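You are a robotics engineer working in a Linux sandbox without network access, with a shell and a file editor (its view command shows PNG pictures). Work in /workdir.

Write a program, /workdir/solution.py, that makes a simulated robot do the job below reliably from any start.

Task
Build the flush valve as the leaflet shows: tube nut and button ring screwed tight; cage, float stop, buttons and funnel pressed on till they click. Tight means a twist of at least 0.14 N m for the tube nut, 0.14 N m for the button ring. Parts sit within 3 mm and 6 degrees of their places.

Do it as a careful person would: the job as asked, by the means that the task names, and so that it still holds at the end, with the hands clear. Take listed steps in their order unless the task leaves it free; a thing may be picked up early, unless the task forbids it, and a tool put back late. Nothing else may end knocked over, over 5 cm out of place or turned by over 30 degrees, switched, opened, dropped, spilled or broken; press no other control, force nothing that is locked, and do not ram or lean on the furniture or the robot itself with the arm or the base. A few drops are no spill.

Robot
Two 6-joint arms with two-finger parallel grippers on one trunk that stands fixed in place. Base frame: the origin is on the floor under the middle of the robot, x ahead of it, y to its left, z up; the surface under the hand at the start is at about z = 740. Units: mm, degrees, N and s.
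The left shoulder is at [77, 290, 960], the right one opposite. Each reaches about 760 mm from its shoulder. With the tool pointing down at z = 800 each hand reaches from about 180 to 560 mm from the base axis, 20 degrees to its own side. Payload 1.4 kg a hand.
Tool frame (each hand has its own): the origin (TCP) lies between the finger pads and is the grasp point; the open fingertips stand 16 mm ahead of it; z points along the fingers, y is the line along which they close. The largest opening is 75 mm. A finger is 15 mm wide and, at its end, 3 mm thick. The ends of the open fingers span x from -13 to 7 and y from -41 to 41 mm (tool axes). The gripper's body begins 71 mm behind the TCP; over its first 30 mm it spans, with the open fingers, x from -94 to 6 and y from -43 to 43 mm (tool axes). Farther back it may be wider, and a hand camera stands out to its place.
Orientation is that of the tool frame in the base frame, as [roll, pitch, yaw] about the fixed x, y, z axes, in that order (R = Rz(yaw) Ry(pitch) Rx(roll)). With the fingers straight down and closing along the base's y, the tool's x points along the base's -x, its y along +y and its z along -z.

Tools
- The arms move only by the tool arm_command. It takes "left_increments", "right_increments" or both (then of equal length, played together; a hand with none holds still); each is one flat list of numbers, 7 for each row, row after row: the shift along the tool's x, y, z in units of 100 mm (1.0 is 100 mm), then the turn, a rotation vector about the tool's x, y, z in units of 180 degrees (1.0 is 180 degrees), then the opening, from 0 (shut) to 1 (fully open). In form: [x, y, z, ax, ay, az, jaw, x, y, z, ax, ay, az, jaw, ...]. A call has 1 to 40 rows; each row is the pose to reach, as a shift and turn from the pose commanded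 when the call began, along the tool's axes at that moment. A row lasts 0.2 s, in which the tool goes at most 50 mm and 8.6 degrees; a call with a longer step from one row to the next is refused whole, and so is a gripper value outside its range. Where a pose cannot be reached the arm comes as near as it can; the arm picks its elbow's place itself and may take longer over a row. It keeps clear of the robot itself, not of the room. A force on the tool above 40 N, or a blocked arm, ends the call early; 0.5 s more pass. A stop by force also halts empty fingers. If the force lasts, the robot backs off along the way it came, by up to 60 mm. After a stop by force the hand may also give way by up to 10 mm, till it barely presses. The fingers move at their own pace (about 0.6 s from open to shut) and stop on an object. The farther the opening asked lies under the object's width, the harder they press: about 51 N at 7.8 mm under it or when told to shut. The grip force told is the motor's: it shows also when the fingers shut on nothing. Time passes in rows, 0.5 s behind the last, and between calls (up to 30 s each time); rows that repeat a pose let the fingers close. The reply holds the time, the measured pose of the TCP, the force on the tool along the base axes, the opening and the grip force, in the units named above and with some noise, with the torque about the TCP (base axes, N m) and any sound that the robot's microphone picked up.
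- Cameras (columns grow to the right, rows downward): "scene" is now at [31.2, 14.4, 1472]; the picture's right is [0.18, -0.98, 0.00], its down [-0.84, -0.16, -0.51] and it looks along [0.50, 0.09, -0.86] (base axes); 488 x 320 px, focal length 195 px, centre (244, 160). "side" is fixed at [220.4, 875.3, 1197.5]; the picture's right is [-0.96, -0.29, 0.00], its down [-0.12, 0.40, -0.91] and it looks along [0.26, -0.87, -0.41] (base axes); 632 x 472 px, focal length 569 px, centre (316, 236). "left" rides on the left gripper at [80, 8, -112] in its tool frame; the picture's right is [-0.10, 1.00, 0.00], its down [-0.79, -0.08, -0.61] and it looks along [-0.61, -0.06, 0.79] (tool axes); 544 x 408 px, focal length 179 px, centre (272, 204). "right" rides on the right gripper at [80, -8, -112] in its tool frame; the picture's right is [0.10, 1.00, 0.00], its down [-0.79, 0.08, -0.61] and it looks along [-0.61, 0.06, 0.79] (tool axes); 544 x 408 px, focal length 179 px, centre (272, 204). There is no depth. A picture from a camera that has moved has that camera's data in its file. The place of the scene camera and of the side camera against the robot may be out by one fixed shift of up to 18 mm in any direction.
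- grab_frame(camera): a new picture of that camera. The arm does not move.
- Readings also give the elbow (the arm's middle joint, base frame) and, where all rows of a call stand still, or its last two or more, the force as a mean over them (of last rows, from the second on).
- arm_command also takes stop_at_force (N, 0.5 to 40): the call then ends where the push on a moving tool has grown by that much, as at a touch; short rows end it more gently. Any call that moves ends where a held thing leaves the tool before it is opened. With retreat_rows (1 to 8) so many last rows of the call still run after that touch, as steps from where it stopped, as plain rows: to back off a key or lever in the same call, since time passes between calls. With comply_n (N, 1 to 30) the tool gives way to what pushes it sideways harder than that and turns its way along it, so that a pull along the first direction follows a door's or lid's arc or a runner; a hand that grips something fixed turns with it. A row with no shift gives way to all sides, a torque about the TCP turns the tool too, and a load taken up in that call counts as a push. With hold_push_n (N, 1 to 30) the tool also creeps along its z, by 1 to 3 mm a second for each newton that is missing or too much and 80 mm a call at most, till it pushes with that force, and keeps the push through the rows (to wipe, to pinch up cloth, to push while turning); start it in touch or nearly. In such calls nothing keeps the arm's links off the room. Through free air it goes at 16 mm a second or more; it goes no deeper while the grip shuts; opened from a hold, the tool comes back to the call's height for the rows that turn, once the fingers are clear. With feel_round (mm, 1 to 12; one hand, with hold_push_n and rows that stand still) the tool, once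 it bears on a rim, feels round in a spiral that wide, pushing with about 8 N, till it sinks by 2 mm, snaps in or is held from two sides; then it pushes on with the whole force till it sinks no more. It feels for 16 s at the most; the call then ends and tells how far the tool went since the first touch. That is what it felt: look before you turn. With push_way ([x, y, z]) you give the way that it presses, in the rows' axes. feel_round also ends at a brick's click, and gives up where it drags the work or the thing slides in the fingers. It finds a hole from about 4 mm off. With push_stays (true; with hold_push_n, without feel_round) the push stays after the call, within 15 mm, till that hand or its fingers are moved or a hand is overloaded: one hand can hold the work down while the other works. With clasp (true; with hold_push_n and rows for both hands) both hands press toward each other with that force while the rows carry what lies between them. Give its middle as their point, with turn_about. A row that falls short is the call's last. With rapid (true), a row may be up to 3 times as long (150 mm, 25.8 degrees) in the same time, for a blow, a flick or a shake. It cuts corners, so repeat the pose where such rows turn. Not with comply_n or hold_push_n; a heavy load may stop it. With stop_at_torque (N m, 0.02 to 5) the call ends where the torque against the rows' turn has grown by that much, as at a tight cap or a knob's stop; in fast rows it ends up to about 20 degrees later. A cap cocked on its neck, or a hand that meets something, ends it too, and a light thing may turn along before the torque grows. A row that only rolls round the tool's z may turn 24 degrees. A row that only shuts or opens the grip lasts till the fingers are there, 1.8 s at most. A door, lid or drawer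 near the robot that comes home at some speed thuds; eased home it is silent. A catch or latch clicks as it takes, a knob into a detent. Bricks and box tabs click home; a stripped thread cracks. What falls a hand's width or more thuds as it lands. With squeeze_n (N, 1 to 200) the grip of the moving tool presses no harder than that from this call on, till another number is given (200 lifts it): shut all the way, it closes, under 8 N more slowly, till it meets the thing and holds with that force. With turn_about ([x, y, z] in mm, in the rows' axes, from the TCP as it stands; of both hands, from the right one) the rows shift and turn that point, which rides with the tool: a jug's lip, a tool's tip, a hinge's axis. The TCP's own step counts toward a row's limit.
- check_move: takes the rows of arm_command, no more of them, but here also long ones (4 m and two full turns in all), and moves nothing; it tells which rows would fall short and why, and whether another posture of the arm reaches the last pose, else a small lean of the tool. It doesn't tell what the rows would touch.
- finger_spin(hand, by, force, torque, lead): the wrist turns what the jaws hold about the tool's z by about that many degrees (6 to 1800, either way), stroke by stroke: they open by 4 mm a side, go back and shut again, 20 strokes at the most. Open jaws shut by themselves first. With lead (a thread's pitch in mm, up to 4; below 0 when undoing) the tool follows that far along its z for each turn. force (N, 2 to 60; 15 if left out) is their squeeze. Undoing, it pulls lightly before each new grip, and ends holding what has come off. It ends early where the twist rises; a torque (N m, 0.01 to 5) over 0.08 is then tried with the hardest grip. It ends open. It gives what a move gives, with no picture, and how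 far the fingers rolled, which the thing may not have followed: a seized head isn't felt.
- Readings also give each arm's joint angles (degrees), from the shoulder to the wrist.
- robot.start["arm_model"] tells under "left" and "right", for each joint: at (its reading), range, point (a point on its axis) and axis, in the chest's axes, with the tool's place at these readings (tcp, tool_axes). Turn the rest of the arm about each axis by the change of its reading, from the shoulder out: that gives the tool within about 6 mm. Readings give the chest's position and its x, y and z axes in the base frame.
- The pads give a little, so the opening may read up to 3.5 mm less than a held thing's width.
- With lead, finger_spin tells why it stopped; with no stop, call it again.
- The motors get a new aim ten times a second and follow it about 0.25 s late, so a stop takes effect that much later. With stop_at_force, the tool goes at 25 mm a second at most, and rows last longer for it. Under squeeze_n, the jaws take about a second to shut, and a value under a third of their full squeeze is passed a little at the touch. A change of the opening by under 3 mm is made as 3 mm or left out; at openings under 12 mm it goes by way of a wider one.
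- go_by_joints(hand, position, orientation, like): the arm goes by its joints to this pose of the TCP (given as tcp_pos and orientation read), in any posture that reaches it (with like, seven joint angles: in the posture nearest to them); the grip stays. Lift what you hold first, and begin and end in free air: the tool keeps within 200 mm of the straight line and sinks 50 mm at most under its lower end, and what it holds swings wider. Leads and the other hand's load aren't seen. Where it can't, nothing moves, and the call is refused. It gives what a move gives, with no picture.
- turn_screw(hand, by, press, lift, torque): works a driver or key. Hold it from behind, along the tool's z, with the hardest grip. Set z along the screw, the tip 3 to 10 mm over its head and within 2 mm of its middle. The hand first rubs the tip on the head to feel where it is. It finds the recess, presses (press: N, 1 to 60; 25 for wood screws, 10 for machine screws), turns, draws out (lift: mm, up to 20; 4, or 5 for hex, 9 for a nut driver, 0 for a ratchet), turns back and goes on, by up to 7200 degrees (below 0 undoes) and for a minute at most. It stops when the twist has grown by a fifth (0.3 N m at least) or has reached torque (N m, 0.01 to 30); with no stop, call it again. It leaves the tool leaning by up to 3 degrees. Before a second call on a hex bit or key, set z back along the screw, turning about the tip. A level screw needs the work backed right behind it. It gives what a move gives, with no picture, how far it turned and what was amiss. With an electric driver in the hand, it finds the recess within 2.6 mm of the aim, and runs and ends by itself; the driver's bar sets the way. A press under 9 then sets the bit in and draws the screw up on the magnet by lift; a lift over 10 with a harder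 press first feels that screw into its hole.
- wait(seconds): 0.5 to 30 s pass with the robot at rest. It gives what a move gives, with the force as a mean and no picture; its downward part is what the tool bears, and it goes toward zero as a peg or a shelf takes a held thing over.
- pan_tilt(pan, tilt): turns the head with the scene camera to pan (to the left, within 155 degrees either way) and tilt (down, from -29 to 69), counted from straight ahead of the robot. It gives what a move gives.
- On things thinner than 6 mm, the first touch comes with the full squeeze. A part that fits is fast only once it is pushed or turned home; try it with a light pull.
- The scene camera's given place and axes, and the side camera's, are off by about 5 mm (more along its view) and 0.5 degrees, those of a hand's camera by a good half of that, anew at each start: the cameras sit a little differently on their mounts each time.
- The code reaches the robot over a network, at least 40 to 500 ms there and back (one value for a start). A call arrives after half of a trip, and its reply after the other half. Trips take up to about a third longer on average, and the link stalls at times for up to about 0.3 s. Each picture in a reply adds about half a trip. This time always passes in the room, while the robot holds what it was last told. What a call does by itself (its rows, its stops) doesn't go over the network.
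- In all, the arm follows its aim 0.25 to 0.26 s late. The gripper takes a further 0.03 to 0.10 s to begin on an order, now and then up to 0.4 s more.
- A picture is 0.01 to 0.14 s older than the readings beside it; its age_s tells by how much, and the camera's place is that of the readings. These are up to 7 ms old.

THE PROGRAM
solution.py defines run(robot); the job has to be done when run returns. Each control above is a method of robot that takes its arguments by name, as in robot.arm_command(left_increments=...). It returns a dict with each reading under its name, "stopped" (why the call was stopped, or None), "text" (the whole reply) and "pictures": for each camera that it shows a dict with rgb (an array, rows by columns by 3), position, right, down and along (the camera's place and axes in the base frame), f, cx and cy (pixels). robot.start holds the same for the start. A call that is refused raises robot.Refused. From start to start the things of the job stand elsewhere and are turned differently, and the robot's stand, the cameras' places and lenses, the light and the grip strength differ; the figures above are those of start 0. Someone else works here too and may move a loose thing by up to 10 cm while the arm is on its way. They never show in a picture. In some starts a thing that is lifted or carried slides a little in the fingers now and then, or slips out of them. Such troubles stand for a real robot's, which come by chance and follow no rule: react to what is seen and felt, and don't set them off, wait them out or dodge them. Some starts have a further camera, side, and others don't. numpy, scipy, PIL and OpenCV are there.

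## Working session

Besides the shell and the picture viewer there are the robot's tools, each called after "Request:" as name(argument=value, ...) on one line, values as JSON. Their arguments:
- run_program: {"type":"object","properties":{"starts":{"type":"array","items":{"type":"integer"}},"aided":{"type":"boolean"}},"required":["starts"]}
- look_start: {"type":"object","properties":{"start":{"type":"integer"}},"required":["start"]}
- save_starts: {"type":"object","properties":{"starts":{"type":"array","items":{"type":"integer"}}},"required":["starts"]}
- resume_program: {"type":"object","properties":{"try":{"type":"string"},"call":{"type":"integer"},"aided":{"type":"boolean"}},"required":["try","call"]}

Start 0 reads:
time_s: 0.0
left_tcp_pos: [308.0, 124.0, 997.2]
left_orientation: [179.1, -0.6, 179.9]
left_contact_force: [0.6, -0.3, -0.7]
left_ft_torque: [0.01, -0.01, 0.0]
left_opening: 75.0
left_gripper_force: 0.0
left_joint angles: [31.3, 16.3, 0.0, 82.1, 82.6, 90.5, 31.2]
left_elbow: [140.0, 250.9, 1213.1]
right_tcp_pos: [313.5, -114.4, 963.6]
right_orientation: [179.5, 0.3, 179.1]
right_contact_force: [0.2, 0.0, 0.4]
right_ft_torque: [0.0, -0.02, 0.0]
right_opening: 75.0
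right_gripper_force: 0.1
right_joint angles: [31.7, 16.8, 0.0, 89.0, 73.7, 89.7, 32.6]
right_elbow: [141.9, -249.0, 1213.2]
chest position: [0.1, 0.1, 960.1]
chest axes: [[1.0, -0.0002, 0.0], [0.0002, 1.0, 0.0], [0.0, 0.0, 1.0]]
head pan, tilt: [10.6, 59.2]
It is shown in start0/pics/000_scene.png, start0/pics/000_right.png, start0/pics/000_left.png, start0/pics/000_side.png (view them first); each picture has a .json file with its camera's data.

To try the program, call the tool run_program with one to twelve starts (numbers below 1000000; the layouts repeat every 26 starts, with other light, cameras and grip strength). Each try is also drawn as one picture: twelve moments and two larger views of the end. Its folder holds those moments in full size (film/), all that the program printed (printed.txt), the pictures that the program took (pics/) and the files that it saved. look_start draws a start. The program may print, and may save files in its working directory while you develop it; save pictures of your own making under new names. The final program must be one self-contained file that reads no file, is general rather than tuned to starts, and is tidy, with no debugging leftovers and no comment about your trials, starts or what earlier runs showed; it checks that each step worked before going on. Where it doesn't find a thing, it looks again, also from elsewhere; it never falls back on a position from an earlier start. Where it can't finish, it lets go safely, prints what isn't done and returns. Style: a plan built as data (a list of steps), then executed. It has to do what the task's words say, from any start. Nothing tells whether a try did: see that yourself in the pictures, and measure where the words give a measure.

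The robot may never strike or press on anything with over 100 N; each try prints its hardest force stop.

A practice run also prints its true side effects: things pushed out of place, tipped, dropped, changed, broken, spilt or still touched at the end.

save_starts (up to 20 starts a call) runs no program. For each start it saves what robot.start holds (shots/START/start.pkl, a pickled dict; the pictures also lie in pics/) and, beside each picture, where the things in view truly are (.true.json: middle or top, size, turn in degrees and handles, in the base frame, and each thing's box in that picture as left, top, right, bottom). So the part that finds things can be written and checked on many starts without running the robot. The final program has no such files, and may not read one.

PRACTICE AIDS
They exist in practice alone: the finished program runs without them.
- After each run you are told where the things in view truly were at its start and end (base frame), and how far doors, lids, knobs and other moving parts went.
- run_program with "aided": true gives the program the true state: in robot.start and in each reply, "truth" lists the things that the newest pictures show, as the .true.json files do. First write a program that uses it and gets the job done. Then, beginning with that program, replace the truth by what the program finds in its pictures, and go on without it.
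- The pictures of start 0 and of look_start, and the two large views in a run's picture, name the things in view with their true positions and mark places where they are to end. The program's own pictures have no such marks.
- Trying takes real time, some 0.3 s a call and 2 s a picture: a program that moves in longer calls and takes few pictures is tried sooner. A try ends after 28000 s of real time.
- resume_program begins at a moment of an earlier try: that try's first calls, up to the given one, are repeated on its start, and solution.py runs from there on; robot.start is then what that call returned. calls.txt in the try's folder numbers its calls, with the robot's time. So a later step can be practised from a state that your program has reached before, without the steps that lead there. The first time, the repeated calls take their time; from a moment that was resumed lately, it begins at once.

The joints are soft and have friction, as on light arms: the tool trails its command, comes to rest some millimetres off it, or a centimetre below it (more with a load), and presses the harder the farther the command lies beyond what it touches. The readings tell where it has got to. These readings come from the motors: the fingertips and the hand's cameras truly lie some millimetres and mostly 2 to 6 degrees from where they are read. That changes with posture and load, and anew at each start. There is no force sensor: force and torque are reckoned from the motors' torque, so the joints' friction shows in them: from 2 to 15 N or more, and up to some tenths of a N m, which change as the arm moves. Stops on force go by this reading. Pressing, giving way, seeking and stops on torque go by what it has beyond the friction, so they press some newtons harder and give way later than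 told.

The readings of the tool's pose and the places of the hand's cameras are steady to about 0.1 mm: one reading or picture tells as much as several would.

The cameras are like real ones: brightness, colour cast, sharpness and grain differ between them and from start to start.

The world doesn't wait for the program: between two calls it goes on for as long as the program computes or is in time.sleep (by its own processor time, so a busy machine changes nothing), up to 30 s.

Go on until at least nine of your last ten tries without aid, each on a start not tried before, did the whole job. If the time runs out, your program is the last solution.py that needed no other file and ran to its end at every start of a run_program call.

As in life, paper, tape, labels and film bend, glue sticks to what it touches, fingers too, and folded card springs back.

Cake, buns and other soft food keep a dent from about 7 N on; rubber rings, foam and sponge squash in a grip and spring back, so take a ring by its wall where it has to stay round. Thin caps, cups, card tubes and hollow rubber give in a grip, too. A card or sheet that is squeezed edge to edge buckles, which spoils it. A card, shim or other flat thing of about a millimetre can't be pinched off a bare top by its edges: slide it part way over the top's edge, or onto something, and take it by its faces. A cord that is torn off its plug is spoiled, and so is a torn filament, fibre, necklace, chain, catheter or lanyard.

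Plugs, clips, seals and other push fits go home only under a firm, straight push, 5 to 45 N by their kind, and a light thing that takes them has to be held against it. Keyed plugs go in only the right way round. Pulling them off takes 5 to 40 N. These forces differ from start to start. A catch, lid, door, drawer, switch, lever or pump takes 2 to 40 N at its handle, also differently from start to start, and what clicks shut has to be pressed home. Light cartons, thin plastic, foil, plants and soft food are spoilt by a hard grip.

```bash
cd /workdir; ls -laR . | head -50; for f in start0/pics/*.json; do echo $f; cat $f; echo; done; nproc; free -g; python3 -V; pip list 2>/dev/null
```

```text
.:
total 16
drwxr-xr-x  4 agent agent 4096 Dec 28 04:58 .
drwxr-xr-x 22 root  root  4096 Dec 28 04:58 ..
drwxr-xr-x  2 agent agent 4096 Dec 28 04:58 pics
drwxr-xr-x  3 agent agent 4096 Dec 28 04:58 start0

./pics:
total 8
drwxr-xr-x 2 agent agent 4096 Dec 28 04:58 .
drwxr-xr-x 4 agent agent 4096 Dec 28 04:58 ..

./start0:
total 12
drwxr-xr-x 3 agent agent 4096 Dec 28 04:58 .
drwxr-xr-x 4 agent agent 4096 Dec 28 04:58 ..
drwxr-xr-x 2 agent agent 4096 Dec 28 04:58 pics

./start0/pics:
total 1324
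drwxr-xr-x 2 agent agent   4096 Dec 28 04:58 .
drwxr-xr-x 3 agent agent   4096 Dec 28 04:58 ..
-rw-r--r-- 1 agent agent    195 Jan  1  1970 000_left.json
-rw-r--r-- 1 agent agent 328025 Jan  1  1970 000_left.png
-rw-r--r-- 1 agent agent    196 Jan  1  1970 000_right.json
-rw-r--r-- 1 agent agent 310840 Jan  1  1970 000_right.png
-rw-r--r-- 1 agent agent    192 Jan  1  1970 000_scene.json
-rw-r--r-- 1 agent agent 261571 Jan  1  1970 000_scene.png
-rw-r--r-- 1 agent agent    197 Jan  1  1970 000_side.json
-rw-r--r-- 1 agent agent 424145 Jan  1  1970 000_side.png
start0/pics/000_left.json
{"position": [229.6, 129.2, 1109.6], "right": [0.1005, 0.9949, 0.0144], "down": [0.7921, -0.0888, 0.6039], "along": [0.602, -0.0493, -0.797], "f": 179.2, "cx": 272.0, "cy": 204.0, "age_s": 0.045}
start0/pics/000_right.json
{"position": [232.9, -121.7, 1074.1], "right": [-0.0818, 0.9966, 0.0065], "down": [0.784, 0.0603, 0.6177], "along": [0.6152, 0.0556, -0.7864], "f": 179.2, "cx": 272.0, "cy": 204.0, "age_s": 0.032}
start0/pics/000_scene.json
{"position": [31.2, 14.4, 1472.0], "right": [0.1836, -0.983, 0.0], "down": [-0.8445, -0.1578, -0.5118], "along": [0.5031, 0.094, -0.8591], "f": 195.4, "cx": 244.0, "cy": 160.0, "age_s": 0.029}
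start0/pics/000_side.json
{"position": [220.4, 875.3, 1197.5], "right": [-0.9569, -0.2903, 0.0], "down": [-0.1201, 0.3959, -0.9104], "along": [0.2643, -0.8712, -0.4137], "f": 569.2, "cx": 316.0, "cy": 236.0, "age_s": 0.069}
2
               total        used        free      shared  buff/cache   available
Mem:               3           0           3           0           0           3
Swap:              0           0           0
Python 3.13.15
```

View /workdir/start0/pics/000_scene.png

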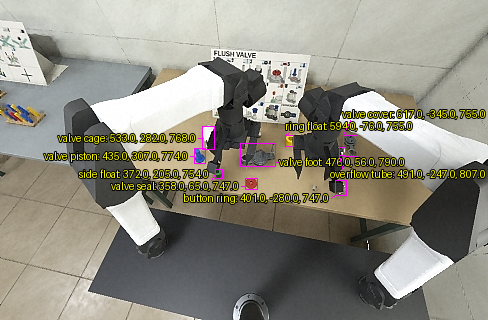

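View /workdir/start0/pics/000_right.png

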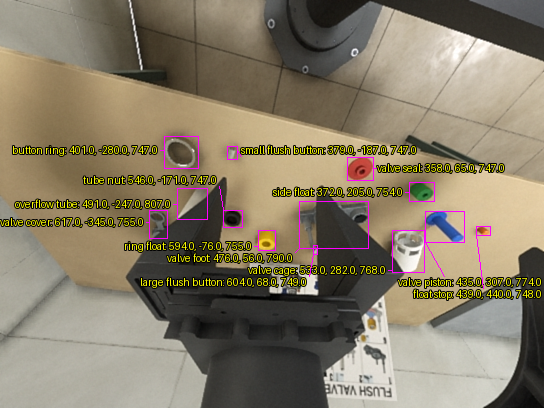

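View /workdir/start0/pics/000_left.png

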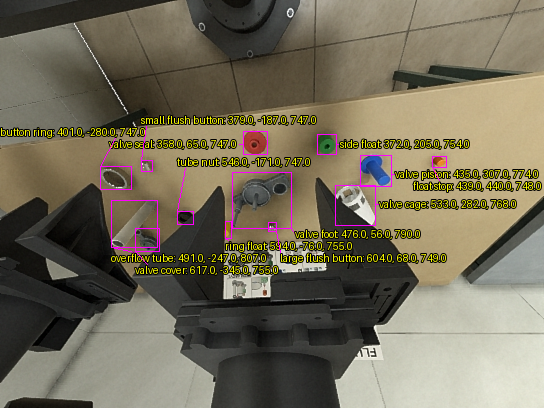

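View /workdir/start0/pics/000_side.png

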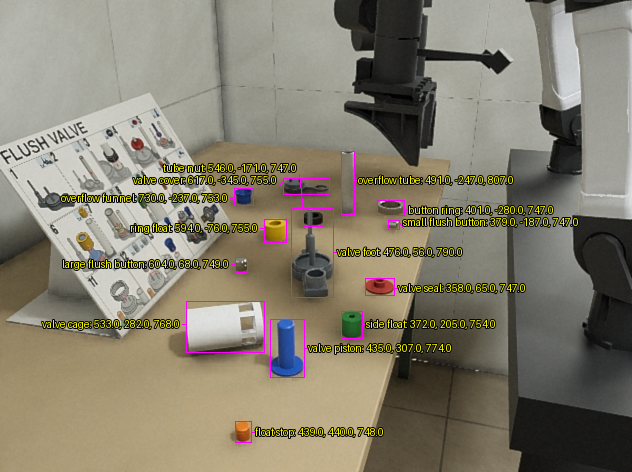

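Request:
save_starts(starts=[0,1,2,3,4,5,6,7,8,9,10,11,12,13,14,15,16,17,18,19])

```text
shots/0: start.pkl, pics/000_scene.true.json, pics/000_right.true.json, pics/000_left.true.json, pics/000_side.true.json
shots/1: start.pkl, pics/000_scene.true.json, pics/000_right.true.json, pics/000_left.true.json, pics/000_side.true.json
shots/2: start.pkl, pics/000_scene.true.json, pics/000_right.true.json, pics/000_left.true.json, pics/000_side.true.json
shots/3: start.pkl, pics/000_scene.true.json, pics/000_right.true.json, pics/000_left.true.json, pics/000_side.true.json
shots/4: start.pkl, pics/000_scene.true.json, pics/000_right.true.json, pics/000_left.true.json, pics/000_side.true.json
shots/5: start.pkl, pics/000_scene.true.json, pics/000_right.true.json, pics/000_left.true.json, pics/000_side.true.json
shots/6: start.pkl, pics/000_scene.true.json, pics/000_right.true.json, pics/000_left.true.json, pics/000_side.true.json
shots/7: start.pkl, pics/000_scene.true.json, pics/000_right.true.json, pics/000_left.true.json, pics/000_side.true.json
shots/8: start.pkl, pics/000_scene.true.json, pics/000_right.true.json, pics/000_left.true.json, pics/000_side.true.json
shots/9: start.pkl, pics/000_scene.true.json, pics/000_right.true.json, pics/000_left.true.json, pics/000_side.true.json
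shots/10: start.pkl, pics/000_scene.true.json, pics/000_right.true.json, pics/000_left.true.json, pics/000_side.true.json
shots/11: start.pkl, pics/000_scene.true.json, pics/000_right.true.json, pics/000_left.true.json, pics/000_side.true.json
shots/12: start.pkl, pics/000_scene.true.json, pics/000_right.true.json, pics/000_left.true.json, pics/000_side.true.json
shots/13: start.pkl, pics/000_scene.true.json, pics/000_right.true.json, pics/000_left.true.json, pics/000_side.true.json
shots/14: start.pkl, pics/000_scene.true.json, pics/000_right.true.json, pics/000_left.true.json, pics/000_side.true.json
shots/15: start.pkl, pics/000_scene.true.json, pics/000_right.true.json, pics/000_left.true.json, pics/000_side.true.json
shots/16: start.pkl, pics/000_scene.true.json, pics/000_right.true.json, pics/000_left.true.json, pics/000_side.true.json
shots/17: start.pkl, pics/000_scene.true.json, pics/000_right.true.json, pics/000_left.true.json, pics/000_side.true.json
shots/18: start.pkl, pics/000_scene.true.json, pics/000_right.true.json, pics/000_left.true.json, pics/000_side.true.json
shots/19: start.pkl, pics/000_scene.true.json, pics/000_right.true.json, pics/000_left.true.json, pics/000_side.true.json
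```

Request:
look_start(start=1)

```text
time_s: 0.0
left_tcp_pos: [322.6, 84.9, 963.9]
left_orientation: [-179.7, 0.0, 179.8]
left_contact_force: [0.0, 0.2, -0.3]
left_ft_torque: [0.0, -0.04, 0.0]
left_opening: 75.1
left_gripper_force: 0.0
left_joint angles: [34.9, 22.6, 0.0, 81.0, 76.2, 89.7, 34.8]
left_elbow: [160.0, 229.9, 1203.9]
right_tcp_pos: [306.6, -249.0, 1023.0]
right_orientation: [179.6, 0.3, 179.9]
right_contact_force: [0.5, 0.4, 0.5]
right_ft_torque: [0.04, 0.0, 0.01]
right_opening: 75.1
right_gripper_force: 0.1
right_joint angles: [9.7, 5.4, 0.0, 89.1, 85.2, 89.6, 9.8]
right_elbow: [104.1, -292.1, 1223.1]
chest position: [0.0, 0.0, 959.9]
chest axes: [[1.0, -0.0002, 0.0], [0.0002, 1.0, 0.0], [0.0, 0.0, 1.0]]
head pan, tilt: [-12.7, 61.4]
pictures: runs/002_start1/pics/000_scene.png, runs/002_start1/pics/000_right.png, runs/002_start1/pics/000_left.png, runs/002_start1/pics/000_side.png
```

```bash
cd /workdir; ls shots/0 shots/0/pics; cat shots/0/pics/000_side.true.json; echo; python3 -c "
import pickle
d=pickle.load(open('shots/0/start.pkl','rb'))
for k,v in d.items():
    if k=='pictures':
        for c,p in v.items(): print(c,{a:(b if a!='rgb' else b.shape) for a,b in p.items()})
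    else: print(k,':',v)
"; python3 -c "
import numpy,scipy,cv2,PIL; print(numpy.__version__,scipy.__version__,cv2.__version__,PIL.__version__)"; python3 -c "import matplotlib"; python3 -c "import torch"; python3 -c "import sklearn"; which gcc g++ cc; df -h /workdir
```

```text
shots/0:
pics
start.pkl

shots/0/pics:
000_left.json
000_left.png
000_left.true.json
000_right.json
000_right.png
000_right.true.json
000_scene.json
000_scene.png
000_scene.true.json
000_side.json
000_side.png
000_side.true.json
{"time_s": 0.0, "things": [{"name": "valve foot", "centre": [476.0, 56.0, 790.0], "size": [150.0, 72.0, 100.0], "yaw": 112.0, "tilt": 0, "foot_top_z": [740.0, 840.0], "box": [291, 208, 333, 297]}, {"name": "valve seal", "centre": [358.0, 65.0, 747.0], "size": [47.0, 47.0, 14.0], "yaw": -155.0, "tilt": 0, "foot_top_z": [740.0, 754.0], "box": [365, 278, 394, 295]}, {"name": "valve piston", "centre": [435.0, 307.0, 774.0], "size": [43.0, 43.0, 68.0], "yaw": -91.0, "tilt": 0, "foot_top_z": [740.0, 808.0], "box": [270, 319, 304, 377]}, {"name": "ring float", "centre": [594.0, -76.0, 755.0], "size": [43.0, 43.0, 30.0], "yaw": -170.0, "tilt": 0, "foot_top_z": [740.0, 770.0], "box": [264, 219, 286, 242]}, {"name": "overflow tube", "centre": [491.0, -247.0, 807.0], "size": [26.0, 26.0, 134.0], "yaw": -72.0, "tilt": 0, "foot_top_z": [740.0, 874.0], "box": [341, 151, 354, 214]}, {"name": "side float", "centre": [372.0, 205.0, 754.0], "size": [29.0, 29.0, 28.0], "yaw": 9.0, "tilt": 0, "foot_top_z": [740.0, 768.0], "box": [341, 311, 362, 338]}, {"name": "valve cover", "centre": [617.0, -345.0, 755.0], "size": [111.0, 58.0, 31.0], "yaw": -175.0, "tilt": 0, "foot_top_z": [740.0, 771.0], "box": [283, 178, 329, 194]}, {"name": "tube nut", "centre": [546.0, -171.0, 747.0], "size": [41.0, 41.0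, 15.0], "yaw": 103.0, "tilt": 0, "foot_top_z": [740.0, 755.0], "box": [303, 211, 323, 226]}, {"name": "valve cage", "centre": [533.0, 282.0, 768.0], "size": [57.0, 57.0, 100.0], "yaw": 119.0, "tilt": 90, "foot_top_z": [740.0, 797.0], "box": [186, 301, 264, 352]}, {"name": "float stop", "centre": [439.0, 440.0, 748.0], "size": [16.0, 16.0, 17.0], "yaw": 47.0, "tilt": 0, "foot_top_z": [740.0, 757.0], "box": [235, 421, 251, 442]}, {"name": "button ring", "centre": [401.0, -280.0, 747.0], "size": [55.0, 55.0, 15.0], "yaw": 12.0, "tilt": 0, "foot_top_z": [740.0, 755.0], "box": [377, 200, 404, 215]}, {"name": "large flush button", "centre": [604.0, 68.0, 749.0], "size": [21.0, 21.0, 19.0], "yaw": -151.0, "tilt": 0, "foot_top_z": [740.0, 759.0], "box": [235, 257, 247, 272]}, {"name": "small flush button", "centre": [379.0, -187.0, 747.0], "size": [15.0, 15.0, 19.0], "yaw": -9.0, "tilt": 87, "foot_top_z": [739.0, 755.0], "box": [388, 220, 399, 229]}, {"name": "overflow funnel", "centre": [730.0, -237.0, 753.0], "size": [41.0, 41.0, 26.0], "yaw": -49.0, "tilt": 0, "foot_top_z": [740.0, 766.0], "box": [234, 188, 253, 205]}]}
stopped : None
text : time_s: 0.0
left_tcp_pos: [308.0, 124.0, 997.2]
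left_orientation: [179.1, -0.6, 179.9]
left_contact_force: [0.6, -0.3, -0.7]
left_ft_torque: [0.01, -0.01, 0.0]
left_opening: 75.0
left_gripper_force: 0.0
left_joint angles: [31.3, 16.3, 0.0, 82.1, 82.6, 90.5, 31.2]
left_elbow: [140.0, 250.9, 1213.1]
right_tcp_pos: [313.5, -114.4, 963.6]
right_orientation: [179.5, 0.3, 179.1]
right_contact_force: [0.2, 0.0, 0.4]
right_ft_torque: [0.0, -0.02, 0.0]
right_opening: 75.0
right_gripper_force: 0.1
right_joint angles: [31.7, 16.8, 0.0, 89.0, 73.7, 89.7, 32.6]
right_elbow: [141.9, -249.0, 1213.2]
chest position: [0.1, 0.1, 960.1]
chest axes: [[1.0, -0.0002, 0.0], [0.0002, 1.0, 0.0], [0.0, 0.0, 1.0]]
head pan, tilt: [10.6, 59.2]
time_s : 0.0
left_tcp_pos : [308.0, 124.0, 997.2]
left_orientation : [179.1, -0.6, 179.9]
left_contact_force : [0.6, -0.3, -0.7]
left_ft_torque : [0.01, -0.01, 0.0]
left_opening : 75.0
left_gripper_force : 0.0
left_joint angles : [31.3, 16.3, 0.0, 82.1, 82.6, 90.5, 31.2]
left_elbow : [140.0, 250.9, 1213.1]
right_tcp_pos : [313.5, -114.4, 963.6]
right_orientation : [179.5, 0.3, 179.1]
right_contact_force : [0.2, 0.0, 0.4]
right_ft_torque : [0.0, -0.02, 0.0]
right_opening : 75.0
right_gripper_force : 0.1
right_joint angles : [31.7, 16.8, 0.0, 89.0, 73.7, 89.7, 32.6]
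right_elbow : [141.9, -249.0, 1213.2]
chest position : [0.1, 0.1, 960.1]
chest axes : [[1.0, -0.0002, 0.0], [0.0002, 1.0, 0.0], [0.0, 0.0, 1.0]]
head pan, tilt : [10.6, 59.2]
scene {'position': array([  31.2,   14.4, 1472. ]), 'right': array([ 0.1836, -0.983 ,  0.    ]), 'down': array([-0.8445, -0.1578, -0.5118]), 'along': array([ 0.5031,  0.094 , -0.8591]), 'f': 195.4, 'cx': 244.0, 'cy': 160.0, 'age_s': 0.029, 'rgb': (320, 488, 3)}
right {'position': array([ 232.9, -121.7, 1074.1]), 'right': array([-0.0818,  0.9966,  0.0065]), 'down': array([0.784 , 0.0603, 0.6177]), 'along': array([ 0.6152,  0.0556, -0.7864]), 'f': 179.2, 'cx': 272.0, 'cy': 204.0, 'age_s': 0.032, 'rgb': (408, 544, 3)}
left {'position': array([ 229.6,  129.2, 1109.6]), 'right': array([0.1005, 0.9949, 0.0144]), 'down': array([ 0.7921, -0.0888,  0.6039]), 'along': array([ 0.602 , -0.0493, -0.797 ]), 'f': 179.2, 'cx': 272.0, 'cy': 204.0, 'age_s': 0.045, 'rgb': (408, 544, 3)}
side {'position': array([ 220.4,  875.3, 1197.5]), 'right': array([-0.9569, -0.2903,  0.    ]), 'down': array([-0.1201,  0.3959, -0.9104]), 'along': array([ 0.2643, -0.8712, -0.4137]), 'f': 569.2, 'cx': 316.0, 'cy': 236.0, 'age_s': 0.069, 'rgb': (472, 632, 3)}
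arm_model : {'left': {'at': [31.32, 16.31, 0.0, 82.08, 82.62, 90.49, 31.19], 'range': [[-148.0, 173.0], [-88.0, 118.0], [0.0, 0.0], [2.0, 175.0], [-88.0, 88.0], [2.0, 178.0], [-118.0, 118.0]], 'point': [[60.0, 300.0, -40.9], [77.1, 289.6, 0.0], [77.1, 289.6, 0.0], [140.4, 251.0, 253.4], [355.0, 120.5, 277.0], [387.6, 100.7, 202.3], [353.5, 121.8, 167.7]], 'axis': [[0.0, 0.0, -1.0], [0.5198, 0.8543, 0.0], [0.0, 0.0, 0.0], [0.5198, 0.8543, 0.0], [0.5198, 0.8543, 0.0], [0.8542, -0.5197, -0.0176], [0.0106, -0.0165, 0.9998]], 'slides': [False, False, False, False, False, False, False], 'tcp': [308.1, 124.1, 37.2], 'tool_axes': [[-0.9999, 0.0021, 0.0106], [0.0023, 0.9999, 0.0165], [-0.0106, 0.0165, -0.9998]]}, 'right': {'at': [31.75, 16.8, 0.0, 88.97, 73.74, 89.75, 32.62], 'range': [[-148.0, 173.0], [-88.0, 118.0], [0.0, 0.0], [2.0, 175.0], [-88.0, 88.0], [2.0, 178.0], [-118.0, 118.0]], 'point': [[60.0, -300.0, -40.9], [77.0, -289.5, 0.0], [77.0, -289.5, 0.0], [141.9, -249.3, 252.7], [356.3, -116.7, 243.9], [390.4, -95.6, 170.2], [357.0, -116.1, 134.6]], 'axis': [[0.0, 0.0, 1.0], [-0.5262, 0.8504, 0.0], [0.0, 0.0, 0.0], [-0.5262, 0.8504, 0.0], [-0.5262, 0.8504, 0.0], [-0.8504, -0.5262, -0.0084], [0.0048, 0.0082, -1.0]], 'slides': [False, False, False, False, False, False, False], 'tcp': [313.6, -114.3, 3.4], 'tool_axes': [[-0.9999, 0.0152, -0.0047], [0.0151, 0.9999, 0.0082], [0.0048, 0.0082, -1.0]]}}
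2.3.5 1.16.1 4.12.0 12.3.0
Filesystem      Size  Used Avail Use% Mounted on
/dev/vda        252G  1.4G   80G   2% /Traceback (most recent call last):
  File "<string>", line 1, in <module>
    import matplotlib
ModuleNotFoundError: No module named 'matplotlib'
Traceback (most recent call last):
  File "<string>", line 1, in <module>
    import torch
ModuleNotFoundError: No module named 'torch'
Traceback (most recent call last):
  File "<string>", line 1, in <module>
    import sklearn
ModuleNotFoundError: No module named 'sklearn'
which: no gcc in (/usr/local/sbin:/usr/local/bin:/usr/sbin:/usr/bin:/sbin:/bin)
which: no g++ in (/usr/local/sbin:/usr/local/bin:/usr/sbin:/usr/bin:/sbin:/bin)
which: no cc in (/usr/local/sbin:/usr/local/bin:/usr/sbin:/usr/bin:/sbin:/bin)
```

View /workdir/runs/002_start1/pics/000_side.png

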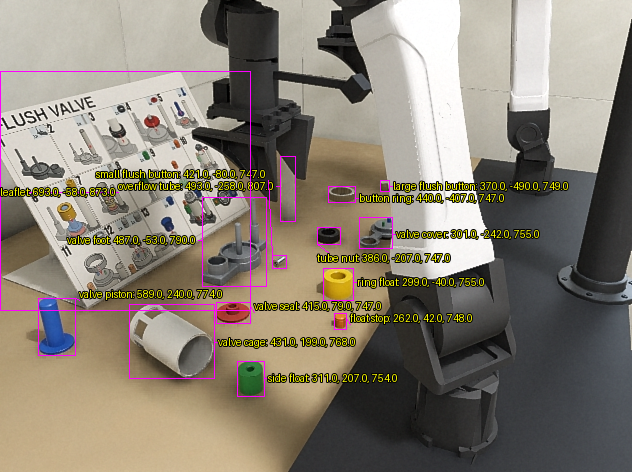

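View /workdir/runs/002_start1/pics/000_scene.png

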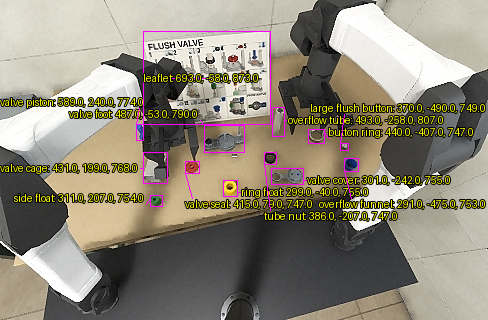

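Request:
save_starts(starts=[20,21,22,23,24,25,26,27,28,29,30,31,32,33,34,35,36,37,38,39])

```text
shots/20: start.pkl, pics/000_scene.true.json, pics/000_right.true.json, pics/000_left.true.json, pics/000_side.true.json
shots/21: start.pkl, pics/000_scene.true.json, pics/000_right.true.json, pics/000_left.true.json, pics/000_side.true.json
shots/22: start.pkl, pics/000_scene.true.json, pics/000_right.true.json, pics/000_left.true.json, pics/000_side.true.json
shots/23: start.pkl, pics/000_scene.true.json, pics/000_right.true.json, pics/000_left.true.json, pics/000_side.true.json
shots/24: start.pkl, pics/000_scene.true.json, pics/000_right.true.json, pics/000_left.true.json, pics/000_side.true.json
shots/25: start.pkl, pics/000_scene.true.json, pics/000_right.true.json, pics/000_left.true.json, pics/000_side.true.json
shots/26: start.pkl, pics/000_scene.true.json, pics/000_right.true.json, pics/000_left.true.json, pics/000_side.true.json
shots/27: start.pkl, pics/000_scene.true.json, pics/000_right.true.json, pics/000_left.true.json, pics/000_side.true.json
shots/28: start.pkl, pics/000_scene.true.json, pics/000_right.true.json, pics/000_left.true.json, pics/000_side.true.json
shots/29: start.pkl, pics/000_scene.true.json, pics/000_right.true.json, pics/000_left.true.json, pics/000_side.true.json
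shots/30: start.pkl, pics/000_scene.true.json, pics/000_right.true.json, pics/000_left.true.json, pics/000_side.true.json
shots/31: start.pkl, pics/000_scene.true.json, pics/000_right.true.json, pics/000_left.true.json, pics/000_side.true.json
shots/32: start.pkl, pics/000_scene.true.json, pics/000_right.true.json, pics/000_left.true.json, pics/000_side.true.json
shots/33: start.pkl, pics/000_scene.true.json, pics/000_right.true.json, pics/000_left.true.json, pics/000_side.true.json
shots/34: start.pkl, pics/000_scene.true.json, pics/000_right.true.json, pics/000_left.true.json, pics/000_side.true.json
shots/35: start.pkl, pics/000_scene.true.json, pics/000_right.true.json, pics/000_left.true.json, pics/000_side.true.json
shots/36: start.pkl, pics/000_scene.true.json, pics/000_right.true.json, pics/000_left.true.json, pics/000_side.true.json
shots/37: start.pkl, pics/000_scene.true.json, pics/000_right.true.json, pics/000_left.true.json, pics/000_side.true.json
shots/38: start.pkl, pics/000_scene.true.json, pics/000_right.true.json, pics/000_left.true.json, pics/000_side.true.json
shots/39: start.pkl, pics/000_scene.true.json, pics/000_right.true.json, pics/000_left.true.json, pics/000_side.true.json
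```

```bash
cd /workdir; cat > tab.py <<'E'
import json,glob,pickle,sys
def truth(s):
    T={}
    for f in glob.glob(f'shots/{s}/pics/*.true.json'):
        for t in json.load(open(f))['things']:
            T[t['name']]=t
    return T
if __name__=='__main__':
    names=set()
    for s in range(28):
        T=truth(s); names|=set(T)
    for n in sorted(names):
        print(n)
        for s in range(28):
            T=truth(s)
            t=T.get(n)
            print('  ',s,None if not t else (t['centre'],t['size'],t['yaw'],t['tilt']), end=';' if s%3!=2 else '\n')
        print()
E
python3 tab.py | sed 's/\.0//g' | head -c 29000
```

```text
button ring
   0 ([401, -280, 747], [55, 55, 15], 12, 0);   1 ([440, -407, 747], [55, 55, 15], 142, 0);   2 ([500, -395, 747], [55, 55, 15], 57, 0)
   3 ([394, -179, 747], [55, 55, 15], 67, 0);   4 ([462, -227, 747], [55, 55, 15], 32, 0);   5 ([432, 41, 747], [55, 55, 15], -7, 0)
   6 ([264, -127, 747], [55, 55, 15], -57, 0);   7 ([285, -293, 747], [55, 55, 15], 39, 0);   8 ([289, -300, 747], [55, 55, 15], 131, 0)
   9 ([507, -267, 747], [55, 55, 15], -29, 0);   10 ([458, -455, 747], [55, 55, 15], -111, 0);   11 ([286, -320, 747], [55, 55, 15], 6, 0)
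   12 ([421, -53, 747], [55, 55, 15], -62, 0);   13 ([557, 6, 747], [55, 55, 15], -11, 0);   14 ([465, -184, 747], [55, 55, 15], -123, 0)
   15 ([414, -91, 747], [55, 55, 15], 86, 0);   16 ([436, -465, 747], [55, 55, 15], 136, 0);   17 ([405, -282, 747], [55, 55, 15], 69, 0)
   18 ([444, -410, 747], [55, 55, 15], -154, 0);   19 ([266, -366, 747], [55, 55, 15], -33, 0);   20 ([397, -332, 747], [55, 55, 15], -100, 0)
   21 ([353, -308, 747], [55, 55, 15], 60, 0);   22 ([439, -138, 747], [55, 55, 15], 153, 0);   23 ([293, -206, 747], [55, 55, 15], -37, 0)
   24 ([333, -154, 747], [55, 55, 15], 53, 0);   25 ([303, -115, 747], [55, 55, 15], 37, 0);   26 ([401, -280, 747], [55, 55, 15], 12, 0)
   27 ([440, -407, 747], [55, 55, 15], 142, 0);
float stop
   0 ([439, 440, 748], [16, 16, 17], 47, 0);   1 ([262, 42, 748], [16, 16, 17], -90, 0);   2 ([353, 186, 748], [16, 16, 17], 99, 0)
   3 ([721, 278, 748], [16, 16, 17], -64, 0);   4 ([465, 81, 748], [16, 16, 17], 170, 0);   5 ([365, 108, 748], [16, 16, 17], -26, 0)
   6 ([569, 214, 748], [16, 16, 17], 12, 0);   7 ([470, 107, 748], [16, 16, 17], -67, 0);   8 ([477, 34, 748], [16, 16, 17], -34, 0)
   9 ([467, 118, 748], [16, 16, 17], -36, 0);   10 ([583, 399, 748], [16, 16, 17], -51, 0);   11 ([382, 412, 748], [16, 16, 17], 102, 0)
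   12 ([413, 405, 748], [16, 16, 17], 144, 0);   13 ([553, 221, 748], [16, 16, 17], -119, 0);   14 ([685, 77, 748], [16, 16, 17], -128, 0)
   15 ([518, 352, 748], [16, 16, 17], 133, 0);   16 ([405, 407, 748], [16, 16, 17], -131, 0);   17 ([536, 192, 748], [16, 16, 17], 103, 0)
   18 ([466, -27, 748], [16, 16, 17], -147, 0);   19 ([276, -142, 748], [16, 16, 17], 39, 0);   20 ([500, -52, 748], [16, 16, 17], 101, 0)
   21 ([416, 334, 748], [16, 16, 17], -50, 0);   22 ([406, 403, 748], [16, 16, 17], -173, 0);   23 ([572, -46, 748], [16, 16, 17], 84, 0)
   24 ([459, 378, 748], [16, 16, 17], 166, 0);   25 ([402, 149, 748], [16, 16, 17], -5, 0);   26 ([439, 440, 748], [16, 16, 17], 47, 0)
   27 ([262, 42, 748], [16, 16, 17], -90, 0);
large flush button
   0 ([604, 68, 749], [21, 21, 19], -151, 0);   1 ([370, -490, 749], [21, 21, 19], 126, 0);   2 ([496, -106, 749], [21, 21, 19], -70, 0)
   3 ([675, -274, 749], [21, 21, 19], -42, 0);   4 ([529, -103, 749], [21, 21, 19], -143, 0);   5 ([619, -145, 749], [21, 21, 19], 69, 0)
   6 ([337, 161, 749], [21, 21, 19], -155, 0);   7 ([364, 30, 749], [21, 21, 19], 32, 0);   8 ([263, -181, 749], [21, 21, 19], 58, 0)
   9 ([572, -493, 749], [21, 21, 19], -153, 0);   10 ([442, -251, 749], [21, 21, 19], 65, 0);   11 ([322, 26, 749], [21, 21, 19], 77, 0)
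   12 ([604, 299, 749], [21, 21, 19], -98, 0);   13 ([618, 184, 749], [21, 21, 19], 145, 0);   14 ([618, 59, 749], [21, 21, 19], 125, 0)
   15 ([421, -18, 749], [21, 21, 19], 64, 0);   16 ([389, -344, 749], [21, 21, 19], 149, 0);   17 ([633, -6, 749], [21, 21, 19], -129, 0)
   18 ([633, -230, 749], [21, 21, 19], 149, 0);   19 ([216, -232, 749], [21, 21, 19], -5, 0);   20 ([497, -439, 749], [21, 21, 19], 3, 0)
   21 ([363, -11, 749], [21, 21, 19], 174, 0);   22 ([446, 58, 749], [21, 21, 19], 40, 0);   23 ([494, -282, 749], [21, 21, 19], -132, 0)
   24 ([443, 168, 749], [21, 21, 19], -139, 0);   25 ([580, -283, 749], [21, 21, 19], -111, 0);   26 ([604, 68, 749], [21, 21, 19], -151, 0)
   27 ([370, -490, 749], [21, 21, 19], 126, 0);
leaflet
   0 None;   1 ([693, -58, 873], [420, 193, 265], -94, 0);   2 None
   3 None;   4 None;   5 None
   6 ([739, -107, 873], [420, 193, 265], -133, 0);   7 None;   8 None
   9 None;   10 None;   11 None
   12 None;   13 None;   14 None
   15 None;   16 None;   17 None
   18 None;   19 None;   20 None
   21 None;   22 None;   23 None
   24 ([760, 157, 873], [420, 193, 265], -94, 0);   25 None;   26 None
   27 ([693, -58, 873], [420, 193, 265], -94, 0);
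overflow funnel
   0 ([730, -237, 753], [41, 41, 26], -49, 0);   1 ([291, -475, 753], [41, 41, 26], 124, 0);   2 ([538, -195, 753], [41, 41, 26], 26, 0)
   3 ([503, -242, 753], [41, 41, 26], -29, 0);   4 ([371, -252, 753], [41, 41, 26], 130, 0);   5 ([547, -238, 753], [41, 41, 26], 130, 0)
   6 ([531, 27, 753], [41, 41, 26], 148, 0);   7 ([391, -128, 753], [41, 41, 26], -86, 0);   8 ([531, -338, 753], [41, 41, 26], 156, 0)
   9 ([452, -141, 753], [41, 41, 26], 61, 0);   10 ([444, -364, 753], [41, 41, 26], 115, 0);   11 ([603, -291, 753], [41, 41, 26], 114, 0)
   12 ([298, -57, 753], [41, 41, 26], -39, 0);   13 ([417, -135, 753], [41, 41, 26], 159, 0);   14 ([709, -250, 753], [41, 41, 26], -51, 0)
   15 ([344, -403, 753], [41, 41, 26], 117, 0);   16 ([463, -289, 753], [41, 41, 26], 127, 0);   17 ([381, -386, 753], [41, 41, 26], 98, 0)
   18 ([718, -351, 753], [41, 41, 26], -133, 0);   19 ([325, -231, 753], [41, 41, 26], -176, 0);   20 ([460, -510, 753], [41, 41, 26], 56, 0)
   21 ([549, -277, 753], [41, 41, 26], 104, 0);   22 ([666, 140, 753], [41, 41, 26], -106, 0);   23 ([321, -335, 753], [41, 41, 26], -40, 0)
   24 ([431, -215, 753], [41, 41, 26], -64, 0);   25 ([351, -208, 753], [41, 41, 26], -77, 0);   26 ([730, -237, 753], [41, 41, 26], -49, 0)
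   27 ([291, -475, 753], [41, 41, 26], 124, 0);
overflow tube
   0 ([491, -247, 807], [26, 26, 134], -72, 0);   1 ([493, -258, 807], [26, 26, 134], -94, 0);   2 ([543, -123, 807], [26, 26, 134], -74, 0)
   3 ([648, -126, 807], [26, 26, 134], -84, 0);   4 ([466, -152, 807], [26, 26, 134], -57, 0);   5 ([691, -9, 807], [26, 26, 134], -56, 0)
   6 ([447, -160, 807], [26, 26, 134], -124, 0);   7 ([564, -81, 807], [26, 26, 134], -106, 0);   8 ([410, -210, 807], [26, 26, 134], -105, 0)
   9 ([558, -352, 807], [26, 26, 134], -120, 0);   10 ([654, -149, 807], [26, 26, 134], -66, 0);   11 ([416, -125, 807], [26, 26, 134], -56, 0)
   12 ([513, 6, 807], [26, 26, 134], -85, 0);   13 ([626, -19, 807], [26, 26, 134], -94, 0);   14 ([552, -198, 807], [26, 26, 134], -117, 0)
   15 ([528, -228, 807], [26, 26, 134], -89, 0);   16 ([635, -242, 807], [26, 26, 134], -76, 0);   17 ([594, -245, 807], [26, 26, 134], -56, 0)
   18 ([531, -331, 807], [26, 26, 134], -115, 0);   19 ([351, -290, 807], [26, 26, 134], -104, 0);   20 ([617, -325, 807], [26, 26, 134], -87, 0)
   21 ([568, -26, 807], [26, 26, 134], -119, 0);   22 ([518, -11, 807], [26, 26, 134], -69, 0);   23 ([446, -295, 807], [26, 26, 134], -150, 0)
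   24 ([544, -76, 807], [26, 26, 134], -115, 0);   25 ([568, -173, 807], [26, 26, 134], -72, 0);   26 ([491, -247, 807], [26, 26, 134], -72, 0)
   27 ([493, -258, 807], [26, 26, 134], -94, 0);
ring float
   0 ([594, -76, 755], [43, 43, 30], -170, 0);   1 ([299, -40, 755], [43, 43, 30], -25, 0);   2 ([606, -109, 755], [43, 43, 30], 48, 0)
   3 ([424, 111, 755], [43, 43, 30], 176, 0);   4 ([468, 13, 755], [43, 43, 30], -15, 0);   5 ([400, 378, 755], [43, 43, 30], 42, 0)
   6 ([501, 101, 755], [43, 43, 30], -141, 0);   7 ([266, 348, 755], [43, 43, 30], -66, 0);   8 ([406, 173, 755], [43, 43, 30], 25, 0)
   9 ([305, 152, 755], [43, 43, 30], -64, 0);   10 ([526, -8, 755], [43, 43, 30], -82, 0);   11 ([362, 147, 755], [43, 43, 30], -112, 0)
   12 ([554, 428, 755], [43, 43, 30], -134, 0);   13 ([616, 297, 755], [43, 43, 30], -115, 0);   14 ([456, 400, 755], [43, 43, 30], -151, 0)
   15 ([346, 204, 755], [43, 43, 30], -148, 0);   16 ([472, 128, 755], [43, 43, 30], 70, 0);   17 ([448, 139, 755], [43, 43, 30], -42, 0)
   18 ([406, -19, 755], [43, 43, 30], 98, 0);   19 ([268, 49, 755], [43, 43, 30], -132, 0);   20 ([380, 290, 755], [43, 43, 30], 130, 0)
   21 ([329, 47, 755], [43, 43, 30], 146, 0);   22 ([576, 396, 755], [43, 43, 30], 17, 0);   23 ([579, 202, 755], [43, 43, 30], -107, 0)
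   24 ([532, 188, 755], [43, 43, 30], -92, 0);   25 ([329, 19, 755], [43, 43, 30], -179, 0);   26 ([594, -76, 755], [43, 43, 30], -170, 0)
   27 ([299, -40, 755], [43, 43, 30], -25, 0);
side float
   0 ([372, 205, 754], [29, 29, 28], 9, 0);   1 ([311, 207, 754], [29, 29, 28], -119, 0);   2 ([376, 245, 754], [29, 29, 28], 76, 0)
   3 ([403, 50, 754], [29, 29, 28], -101, 0);   4 ([620, 307, 754], [29, 29, 28], 163, 0);   5 ([437, 472, 754], [29, 29, 28], 163, 0)
   6 ([417, 171, 754], [29, 29, 28], 34, 0);   7 ([386, -30, 754], [29, 29, 28], -110, 0);   8 ([381, 309, 754], [29, 29, 28], -72, 0)
   9 ([394, 35, 754], [29, 29, 28], 113, 0);   10 ([526, 373, 754], [29, 29, 28], -76, 0);   11 ([472, -75, 754], [29, 29, 28], 96, 0)
   12 ([270, 314, 754], [29, 29, 28], -16, 0);   13 ([562, 141, 754], [29, 29, 28], 114, 0);   14 ([699, 133, 754], [29, 29, 28], -78, 0)
   15 ([366, 79, 754], [29, 29, 28], 128, 0);   16 ([394, 307, 754], [29, 29, 28], -145, 0);   17 ([437, 67, 754], [29, 29, 28], -83, 0)
   18 ([336, 141, 754], [29, 29, 28], 150, 0);   19 ([396, 37, 754], [29, 29, 28], 128, 0);   20 ([686, 91, 754], [29, 29, 28], -144, 0)
   21 ([512, 253, 754], [29, 29, 28], -77, 0);   22 ([559, 464, 754], [29, 29, 28], -34, 0);   23 ([500, -43, 754], [29, 29, 28], 62, 0)
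   24 ([472, 286, 754], [29, 29, 28], 115, 0);   25 ([545, 192, 754], [29, 29, 28], -127, 0);   26 ([372, 205, 754], [29, 29, 28], 9, 0)
   27 ([311, 207, 754], [29, 29, 28], -119, 0);
small flush button
   0 ([379, -187, 747], [15, 15, 19], -9, 87);   1 ([421, -80, 747], [15, 15, 19], 78, 87);   2 ([320, -51, 747], [15, 15, 19], -19, 87)
   3 ([404, 5, 747], [15, 15, 19], 26, 87);   4 ([511, -294, 747], [15, 15, 19], 48, 87);   5 ([510, -43, 747], [15, 15, 19], 152, 87)
   6 ([322, -179, 747], [15, 15, 19], 149, 87);   7 ([299, -80, 747], [15, 15, 19], 171, 87);   8 ([570, -431, 747], [15, 15, 19], 36, 87)
   9 ([628, -184, 747], [15, 15, 19], -118, 87);   10 ([343, -209, 747], [15, 15, 19], -106, 87);   11 ([542, -337, 747], [15, 15, 19], -118, 87)
   12 ([315, 26, 747], [15, 15, 19], -102, 87);   13 ([399, -42, 747], [15, 15, 19], -49, 87);   14 ([451, -248, 747], [15, 15, 19], -162, 87)
   15 ([362, -186, 747], [15, 15, 19], 43, 87);   16 ([475, -356, 747], [15, 15, 19], -177, 87);   17 ([423, -206, 747], [15, 15, 19], 52, 87)
   18 ([508, -460, 747], [15, 15, 19], 79, 87);   19 ([312, -44, 747], [15, 15, 19], -51, 87);   20 ([401, -212, 747], [15, 15, 19], -143, 87)
   21 ([422, -89, 747], [15, 15, 19], 61, 87);   22 ([504, -187, 747], [15, 15, 19], -176, 87);   23 ([338, -11, 747], [15, 15, 19], 130, 87)
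   24 ([362, -235, 747], [15, 15, 19], 129, 87);   25 ([452, -111, 747], [15, 15, 19], -177, 87);   26 ([379, -187, 747], [15, 15, 19], -9, 87)
   27 ([421, -80, 747], [15, 15, 19], 78, 87);
tube nut
   0 ([546, -171, 747], [41, 41, 15], 103, 0);   1 ([386, -207, 747], [41, 41, 15], 53, 0);   2 ([522, -46, 747], [41, 41, 15], 155, 0)
   3 ([633, 3, 747], [41, 41, 15], -98, 0);   4 ([336, -363, 747], [41, 41, 15], 164, 0);   5 ([552, -142, 747], [41, 41, 15], 62, 0)
   6 ([412, -108, 747], [41, 41, 15], 64, 0);   7 ([318, 103, 747], [41, 41, 15], 63, 0);   8 ([522, -224, 747], [41, 41, 15], -92, 0)
   9 ([381, -202, 747], [41, 41, 15], 170, 0);   10 ([627, 52, 747], [41, 41, 15], -134, 0);   11 ([532, -139, 747], [41, 41, 15], 163, 0)
   12 ([327, 85, 747], [41, 41, 15], -41, 0);   13 ([334, -153, 747], [41, 41, 15], -163, 0);   14 ([452, -83, 747], [41, 41, 15], 47, 0)
   15 ([373, -269, 747], [41, 41, 15], -113, 0);   16 ([429, -210, 747], [41, 41, 15], 8, 0);   17 ([356, -55, 747], [41, 41, 15], -14, 0)
   18 ([577, -94, 747], [41, 41, 15], 25, 0);   19 ([439, -280, 747], [41, 41, 15], -47, 0);   20 ([340, -158, 747], [41, 41, 15], -121, 0)
   21 ([258, -237, 747], [41, 41, 15], 41, 0);   22 ([550, 76, 747], [41, 41, 15], -71, 0);   23 ([419, 38, 747], [41, 41, 15], -114, 0)
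   24 ([345, 128, 747], [41, 41, 15], -126, 0);   25 ([333, 169, 747], [41, 41, 15], 129, 0);   26 ([546, -171, 747], [41, 41, 15], 103, 0)
   27 ([386, -207, 747], [41, 41, 15], 53, 0);
valve cage
   0 ([533, 282, 768], [57, 57, 100], 119, 90);   1 ([431, 199, 768], [57, 57, 100], -107, 90);   2 ([335, 493, 768], [57, 57, 100], -157, 90)
   3 ([549, 126, 768], [57, 57, 100], -170, 90);   4 ([350, 321, 768], [57, 57, 100], -107, 90);   5 ([635, 289, 768], [57, 57, 100], -173, 90)
   6 ([638, 130, 768], [57, 57, 100], 35, 90);   7 ([422, 246, 768], [57, 57, 100], 56, 90);   8 ([643, 192, 768], [57, 57, 100], 101, 90)
   9 ([477, 206, 768], [57, 57, 100], -177, 90);   10 ([507, 141, 768], [57, 57, 100], 108, 90);   11 ([464, 340, 768], [57, 57, 100], -30, 90)
   12 ([283, 233, 768], [57, 57, 100], 93, 90);   13 ([422, 408, 768], [57, 57, 100], -44, 90);   14 ([668, 282, 768], [57, 57, 100], -104, 90)
   15 ([465, 258, 768], [57, 57, 100], 53, 90);   16 ([504, 239, 768], [57, 57, 100], 173, 90);   17 ([588, -121, 768], [57, 57, 100], -31, 90)
   18 ([509, 154, 768], [57, 57, 100], 117, 90);   19 ([485, 256, 768], [57, 57, 100], 144, 90);   20 ([589, 49, 768], [57, 57, 100], 172, 90)
   21 ([373, 405, 768], [57, 57, 100], 70, 90);   22 ([734, 363, 768], [57, 57, 100], 157, 90);   23 ([527, 60, 768], [57, 57, 100], -158, 90)
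   24 ([377, 256, 768], [57, 57, 100], -134, 90);   25 ([559, 405, 768], [57, 57, 100], -171, 90);   26 ([533, 282, 768], [57, 57, 100], 119, 90)
   27 ([431, 199, 768], [57, 57, 100], -107, 90);
valve cover
   0 ([617, -345, 755], [111, 58, 31], -175, 0);   1 ([301, -242, 755], [111, 58, 31], 80, 0);   2 ([343, -351, 755], [111, 58, 31], -148, 0)
   3 ([484, -453, 755], [111, 58, 31], 52, 0);   4 ([341, -97, 755], [111, 58, 31], -166, 0);   5 ([675, -260, 755], [111, 58, 31], -179, 0)
   6 ([307, -405, 755], [111, 58, 31], -78, 0);   7 ([403, -309, 755], [111, 58, 31], 43, 0);   8 ([313, -92, 755], [111, 58, 31], 154, 0)
   9 ([370, -441, 755], [111, 58, 31], -31, 0);   10 ([660, -282, 755], [111, 58, 31], -15, 0);   11 ([380, -240, 755], [111, 58, 31], 3, 0)
   12 ([390, -184, 755], [111, 58, 31], -99, 0);   13 ([564, -252, 755], [111, 58, 31], -150, 0);   14 ([573, -319, 755], [111, 58, 31], 100, 0)
   15 ([554, -360, 755], [111, 58, 31], 115, 0);   16 ([695, -396, 755], [111, 58, 31], -77, 0);   17 ([539, -427, 755], [111, 58, 31], 104, 0)
   18 ([326, -302, 755], [111, 58, 31], 147, 0);   19 ([529, -403, 755], [111, 58, 31], 84, 0);   20 ([587, -200, 755], [111, 58, 31], 16, 0)
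   21 ([337, -192, 755], [111, 58, 31], 90, 0);   22 ([517, -334, 755], [111, 58, 31], -76, 0);   23 ([454, -136, 755], [111, 58, 31], -148, 0)
   24 ([494, -355, 755], [111, 58, 31], -48, 0);   25 ([436, 16, 755], [111, 58, 31], 61, 0);   26 ([617, -345, 755], [111, 58, 31], -175, 0)
   27 ([301, -242, 755], [111, 58, 31], 80, 0);
valve foot
   0 ([476, 56, 790], [150, 72, 100], 112, 0);   1 ([487, -53, 790], [150, 72, 100], 89, 0);   2 ([501, 58, 790], [150, 72, 100], 161, 0)
   3 ([502, -67, 790], [150, 72, 100], 93, 0);   4 ([483, 337, 790], [150, 72, 100], -88, 0);   5 ([539, 80, 790], [150, 72, 100], 89, 0)
   6 ([359, 18, 790], [150, 72, 100], -31, 0);   7 ([547, 212, 790], [150, 72, 100], -87, 0);   8 ([511, -83, 790], [150, 72, 100], -55, 0)
   9 ([302, -160, 790], [150, 72, 100], -92, 0);   10 ([388, 193, 790], [150, 72, 100], -85, 0);   11 ([483, 98, 790], [150, 72, 100], -61, 0)
   12 ([459, 155, 790], [150, 72, 100], -165, 0);   13 ([416, 215, 790], [150, 72, 100], 128, 0);   14 ([517, 126, 790], [150, 72, 100], 83, 0)
   15 ([503, 100, 790], [150, 72, 100], 160, 0);   16 ([566, -59, 790], [150, 72, 100], -91, 0);   17 ([475, -99, 790], [150, 72, 100], -90, 0)
   18 ([451, -111, 790], [150, 72, 100], 7, 0);   19 ([477, -118, 790], [150, 72, 100], -130, 0);   20 ([602, 216, 790], [150, 72, 100], -28, 0)
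   21 ([459, 70, 790], [150, 72, 100], 104, 0);   22 ([401, 263, 790], [150, 72, 100], -68, 0);   23 ([562, -182, 790], [150, 72, 100], 37, 0)
   24 ([460, 34, 790], [150, 72, 100], 83, 0);   25 ([599, -11, 790], [150, 72, 100], 89, 0);   26 ([476, 56, 790], [150, 72, 100], 112, 0)
   27 ([487, -53, 790], [150, 72, 100], 89, 0);
valve piston
   0 ([435, 307, 774], [43, 43, 68], -91, 0);   1 ([589, 240, 774], [43, 43, 68], 112, 0);   2 ([504, 245, 774], [43, 43, 68], 106, 0)
   3 ([369, 361, 774], [43, 43, 68], -18, 0);   4 ([353, 227, 774], [43, 43, 68], 78, 0);   5 ([550, 372, 774], [43, 43, 68], 162, 0)
   6 ([625, 271, 774], [43, 43, 68], 47, 0);   7 ([472, -50, 774], [43, 43, 68], 109, 0);   8 ([309, 275, 774], [43, 43, 68], 41, 0)
   9 ([533, -2, 774], [43, 43, 68], -149, 0);   10 ([441, -112, 774], [43, 43, 68], 55, 0);   11 ([335, 334, 774], [43, 43, 68], -110, 0)
   12 ([343, 610, 774], [43, 43, 68], -119, 0);   13 ([300, 350, 774], [43, 43, 68], -87, 0);   14 ([569, 263, 774], [43, 43, 68], 168, 0)
   15 ([359, 404, 774], [43, 43, 68], -166, 0);   16 ([601, 108, 774], [43, 43, 68], 168, 0);   17 ([568, 2, 774], [43, 43, 68], 8, 0)
   18 ([564, 3, 774], [43, 43, 68], -142, 0);   19 ([266, 315, 774], [43, 43, 68], -119, 0);   20 ([462, 26, 774], [43, 43, 68], 93, 0)
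   21 ([485, 444, 774], [43, 43, 68], 57, 0);   22 ([627, 259, 774], [43, 43, 68], -148, 0);   23 ([695, 256, 774], [43, 43, 68], 103, 0)
   24 ([257, 457, 774], [43, 43, 68], -146, 0);   25 ([389, 517, 774], [43, 43, 68], -38, 0);   26 ([435, 307, 774], [43, 43, 68], -91, 0)
   27 ([589, 240, 774], [43, 43, 68], 112, 0);
valve seal
   0 ([358, 65, 747], [47, 47, 14], -155, 0);   1 ([415, 79, 747], [47, 47, 14], 35, 0);   2 ([329, 111, 747], [47, 47, 14], 176, 0)
   3 ([384, -82, 747], [47, 47, 14], 175, 0);   4 ([261, 14, 747], [47, 47, 14], -24, 0);   5 ([393, 286, 747], [47, 47, 14], 127, 0)
   6 ([486, 271, 747], [47, 47, 14], -179, 0);   7 ([368, 428, 747], [47, 47, 14], 46, 0);   8 ([297, 179, 747], [47, 47, 14], -11, 0)
   9 ([654, 64, 747], [47, 47, 14], -20, 0);   10 ([385, 448, 747], [47, 47, 14], 137, 0);   11 ([441, 230, 747], [47, 47, 14], -165, 0)
   12 ([306, 421, 747], [47, 47, 14], 73, 0);   13 ([589, 424, 747], [47, 47, 14], 5, 0);   14 ([488, 259, 747], [47, 47, 14], 100, 0)
   15 ([306, 3, 747], [47, 47, 14], -142, 0);   16 ([313, -8, 747], [47, 47, 14], 174, 0);   17 ([338, -186, 747], [47, 47, 14], 35, 0)
   18 ([609, 85, 747], [47, 47, 14], -3, 0);   19 ([336, 152, 747], [47, 47, 14], 126, 0);   20 ([444, -150, 747], [47, 47, 14], -59, 0)
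   21 ([414, 221, 747], [47, 47, 14], 62, 0);   22 ([547, 265, 747], [47, 47, 14], 16, 0);   23 ([663, -6, 747], [47, 47, 14], 120, 0)
   24 ([354, -2, 747], [47, 47, 14], 45, 0);   25 ([434, 299, 747], [47, 47, 14], -153, 0);   26 ([358, 65, 747], [47, 47, 14], -155, 0)
   27 ([415, 79, 747], [47, 47, 14], 35, 0);
```

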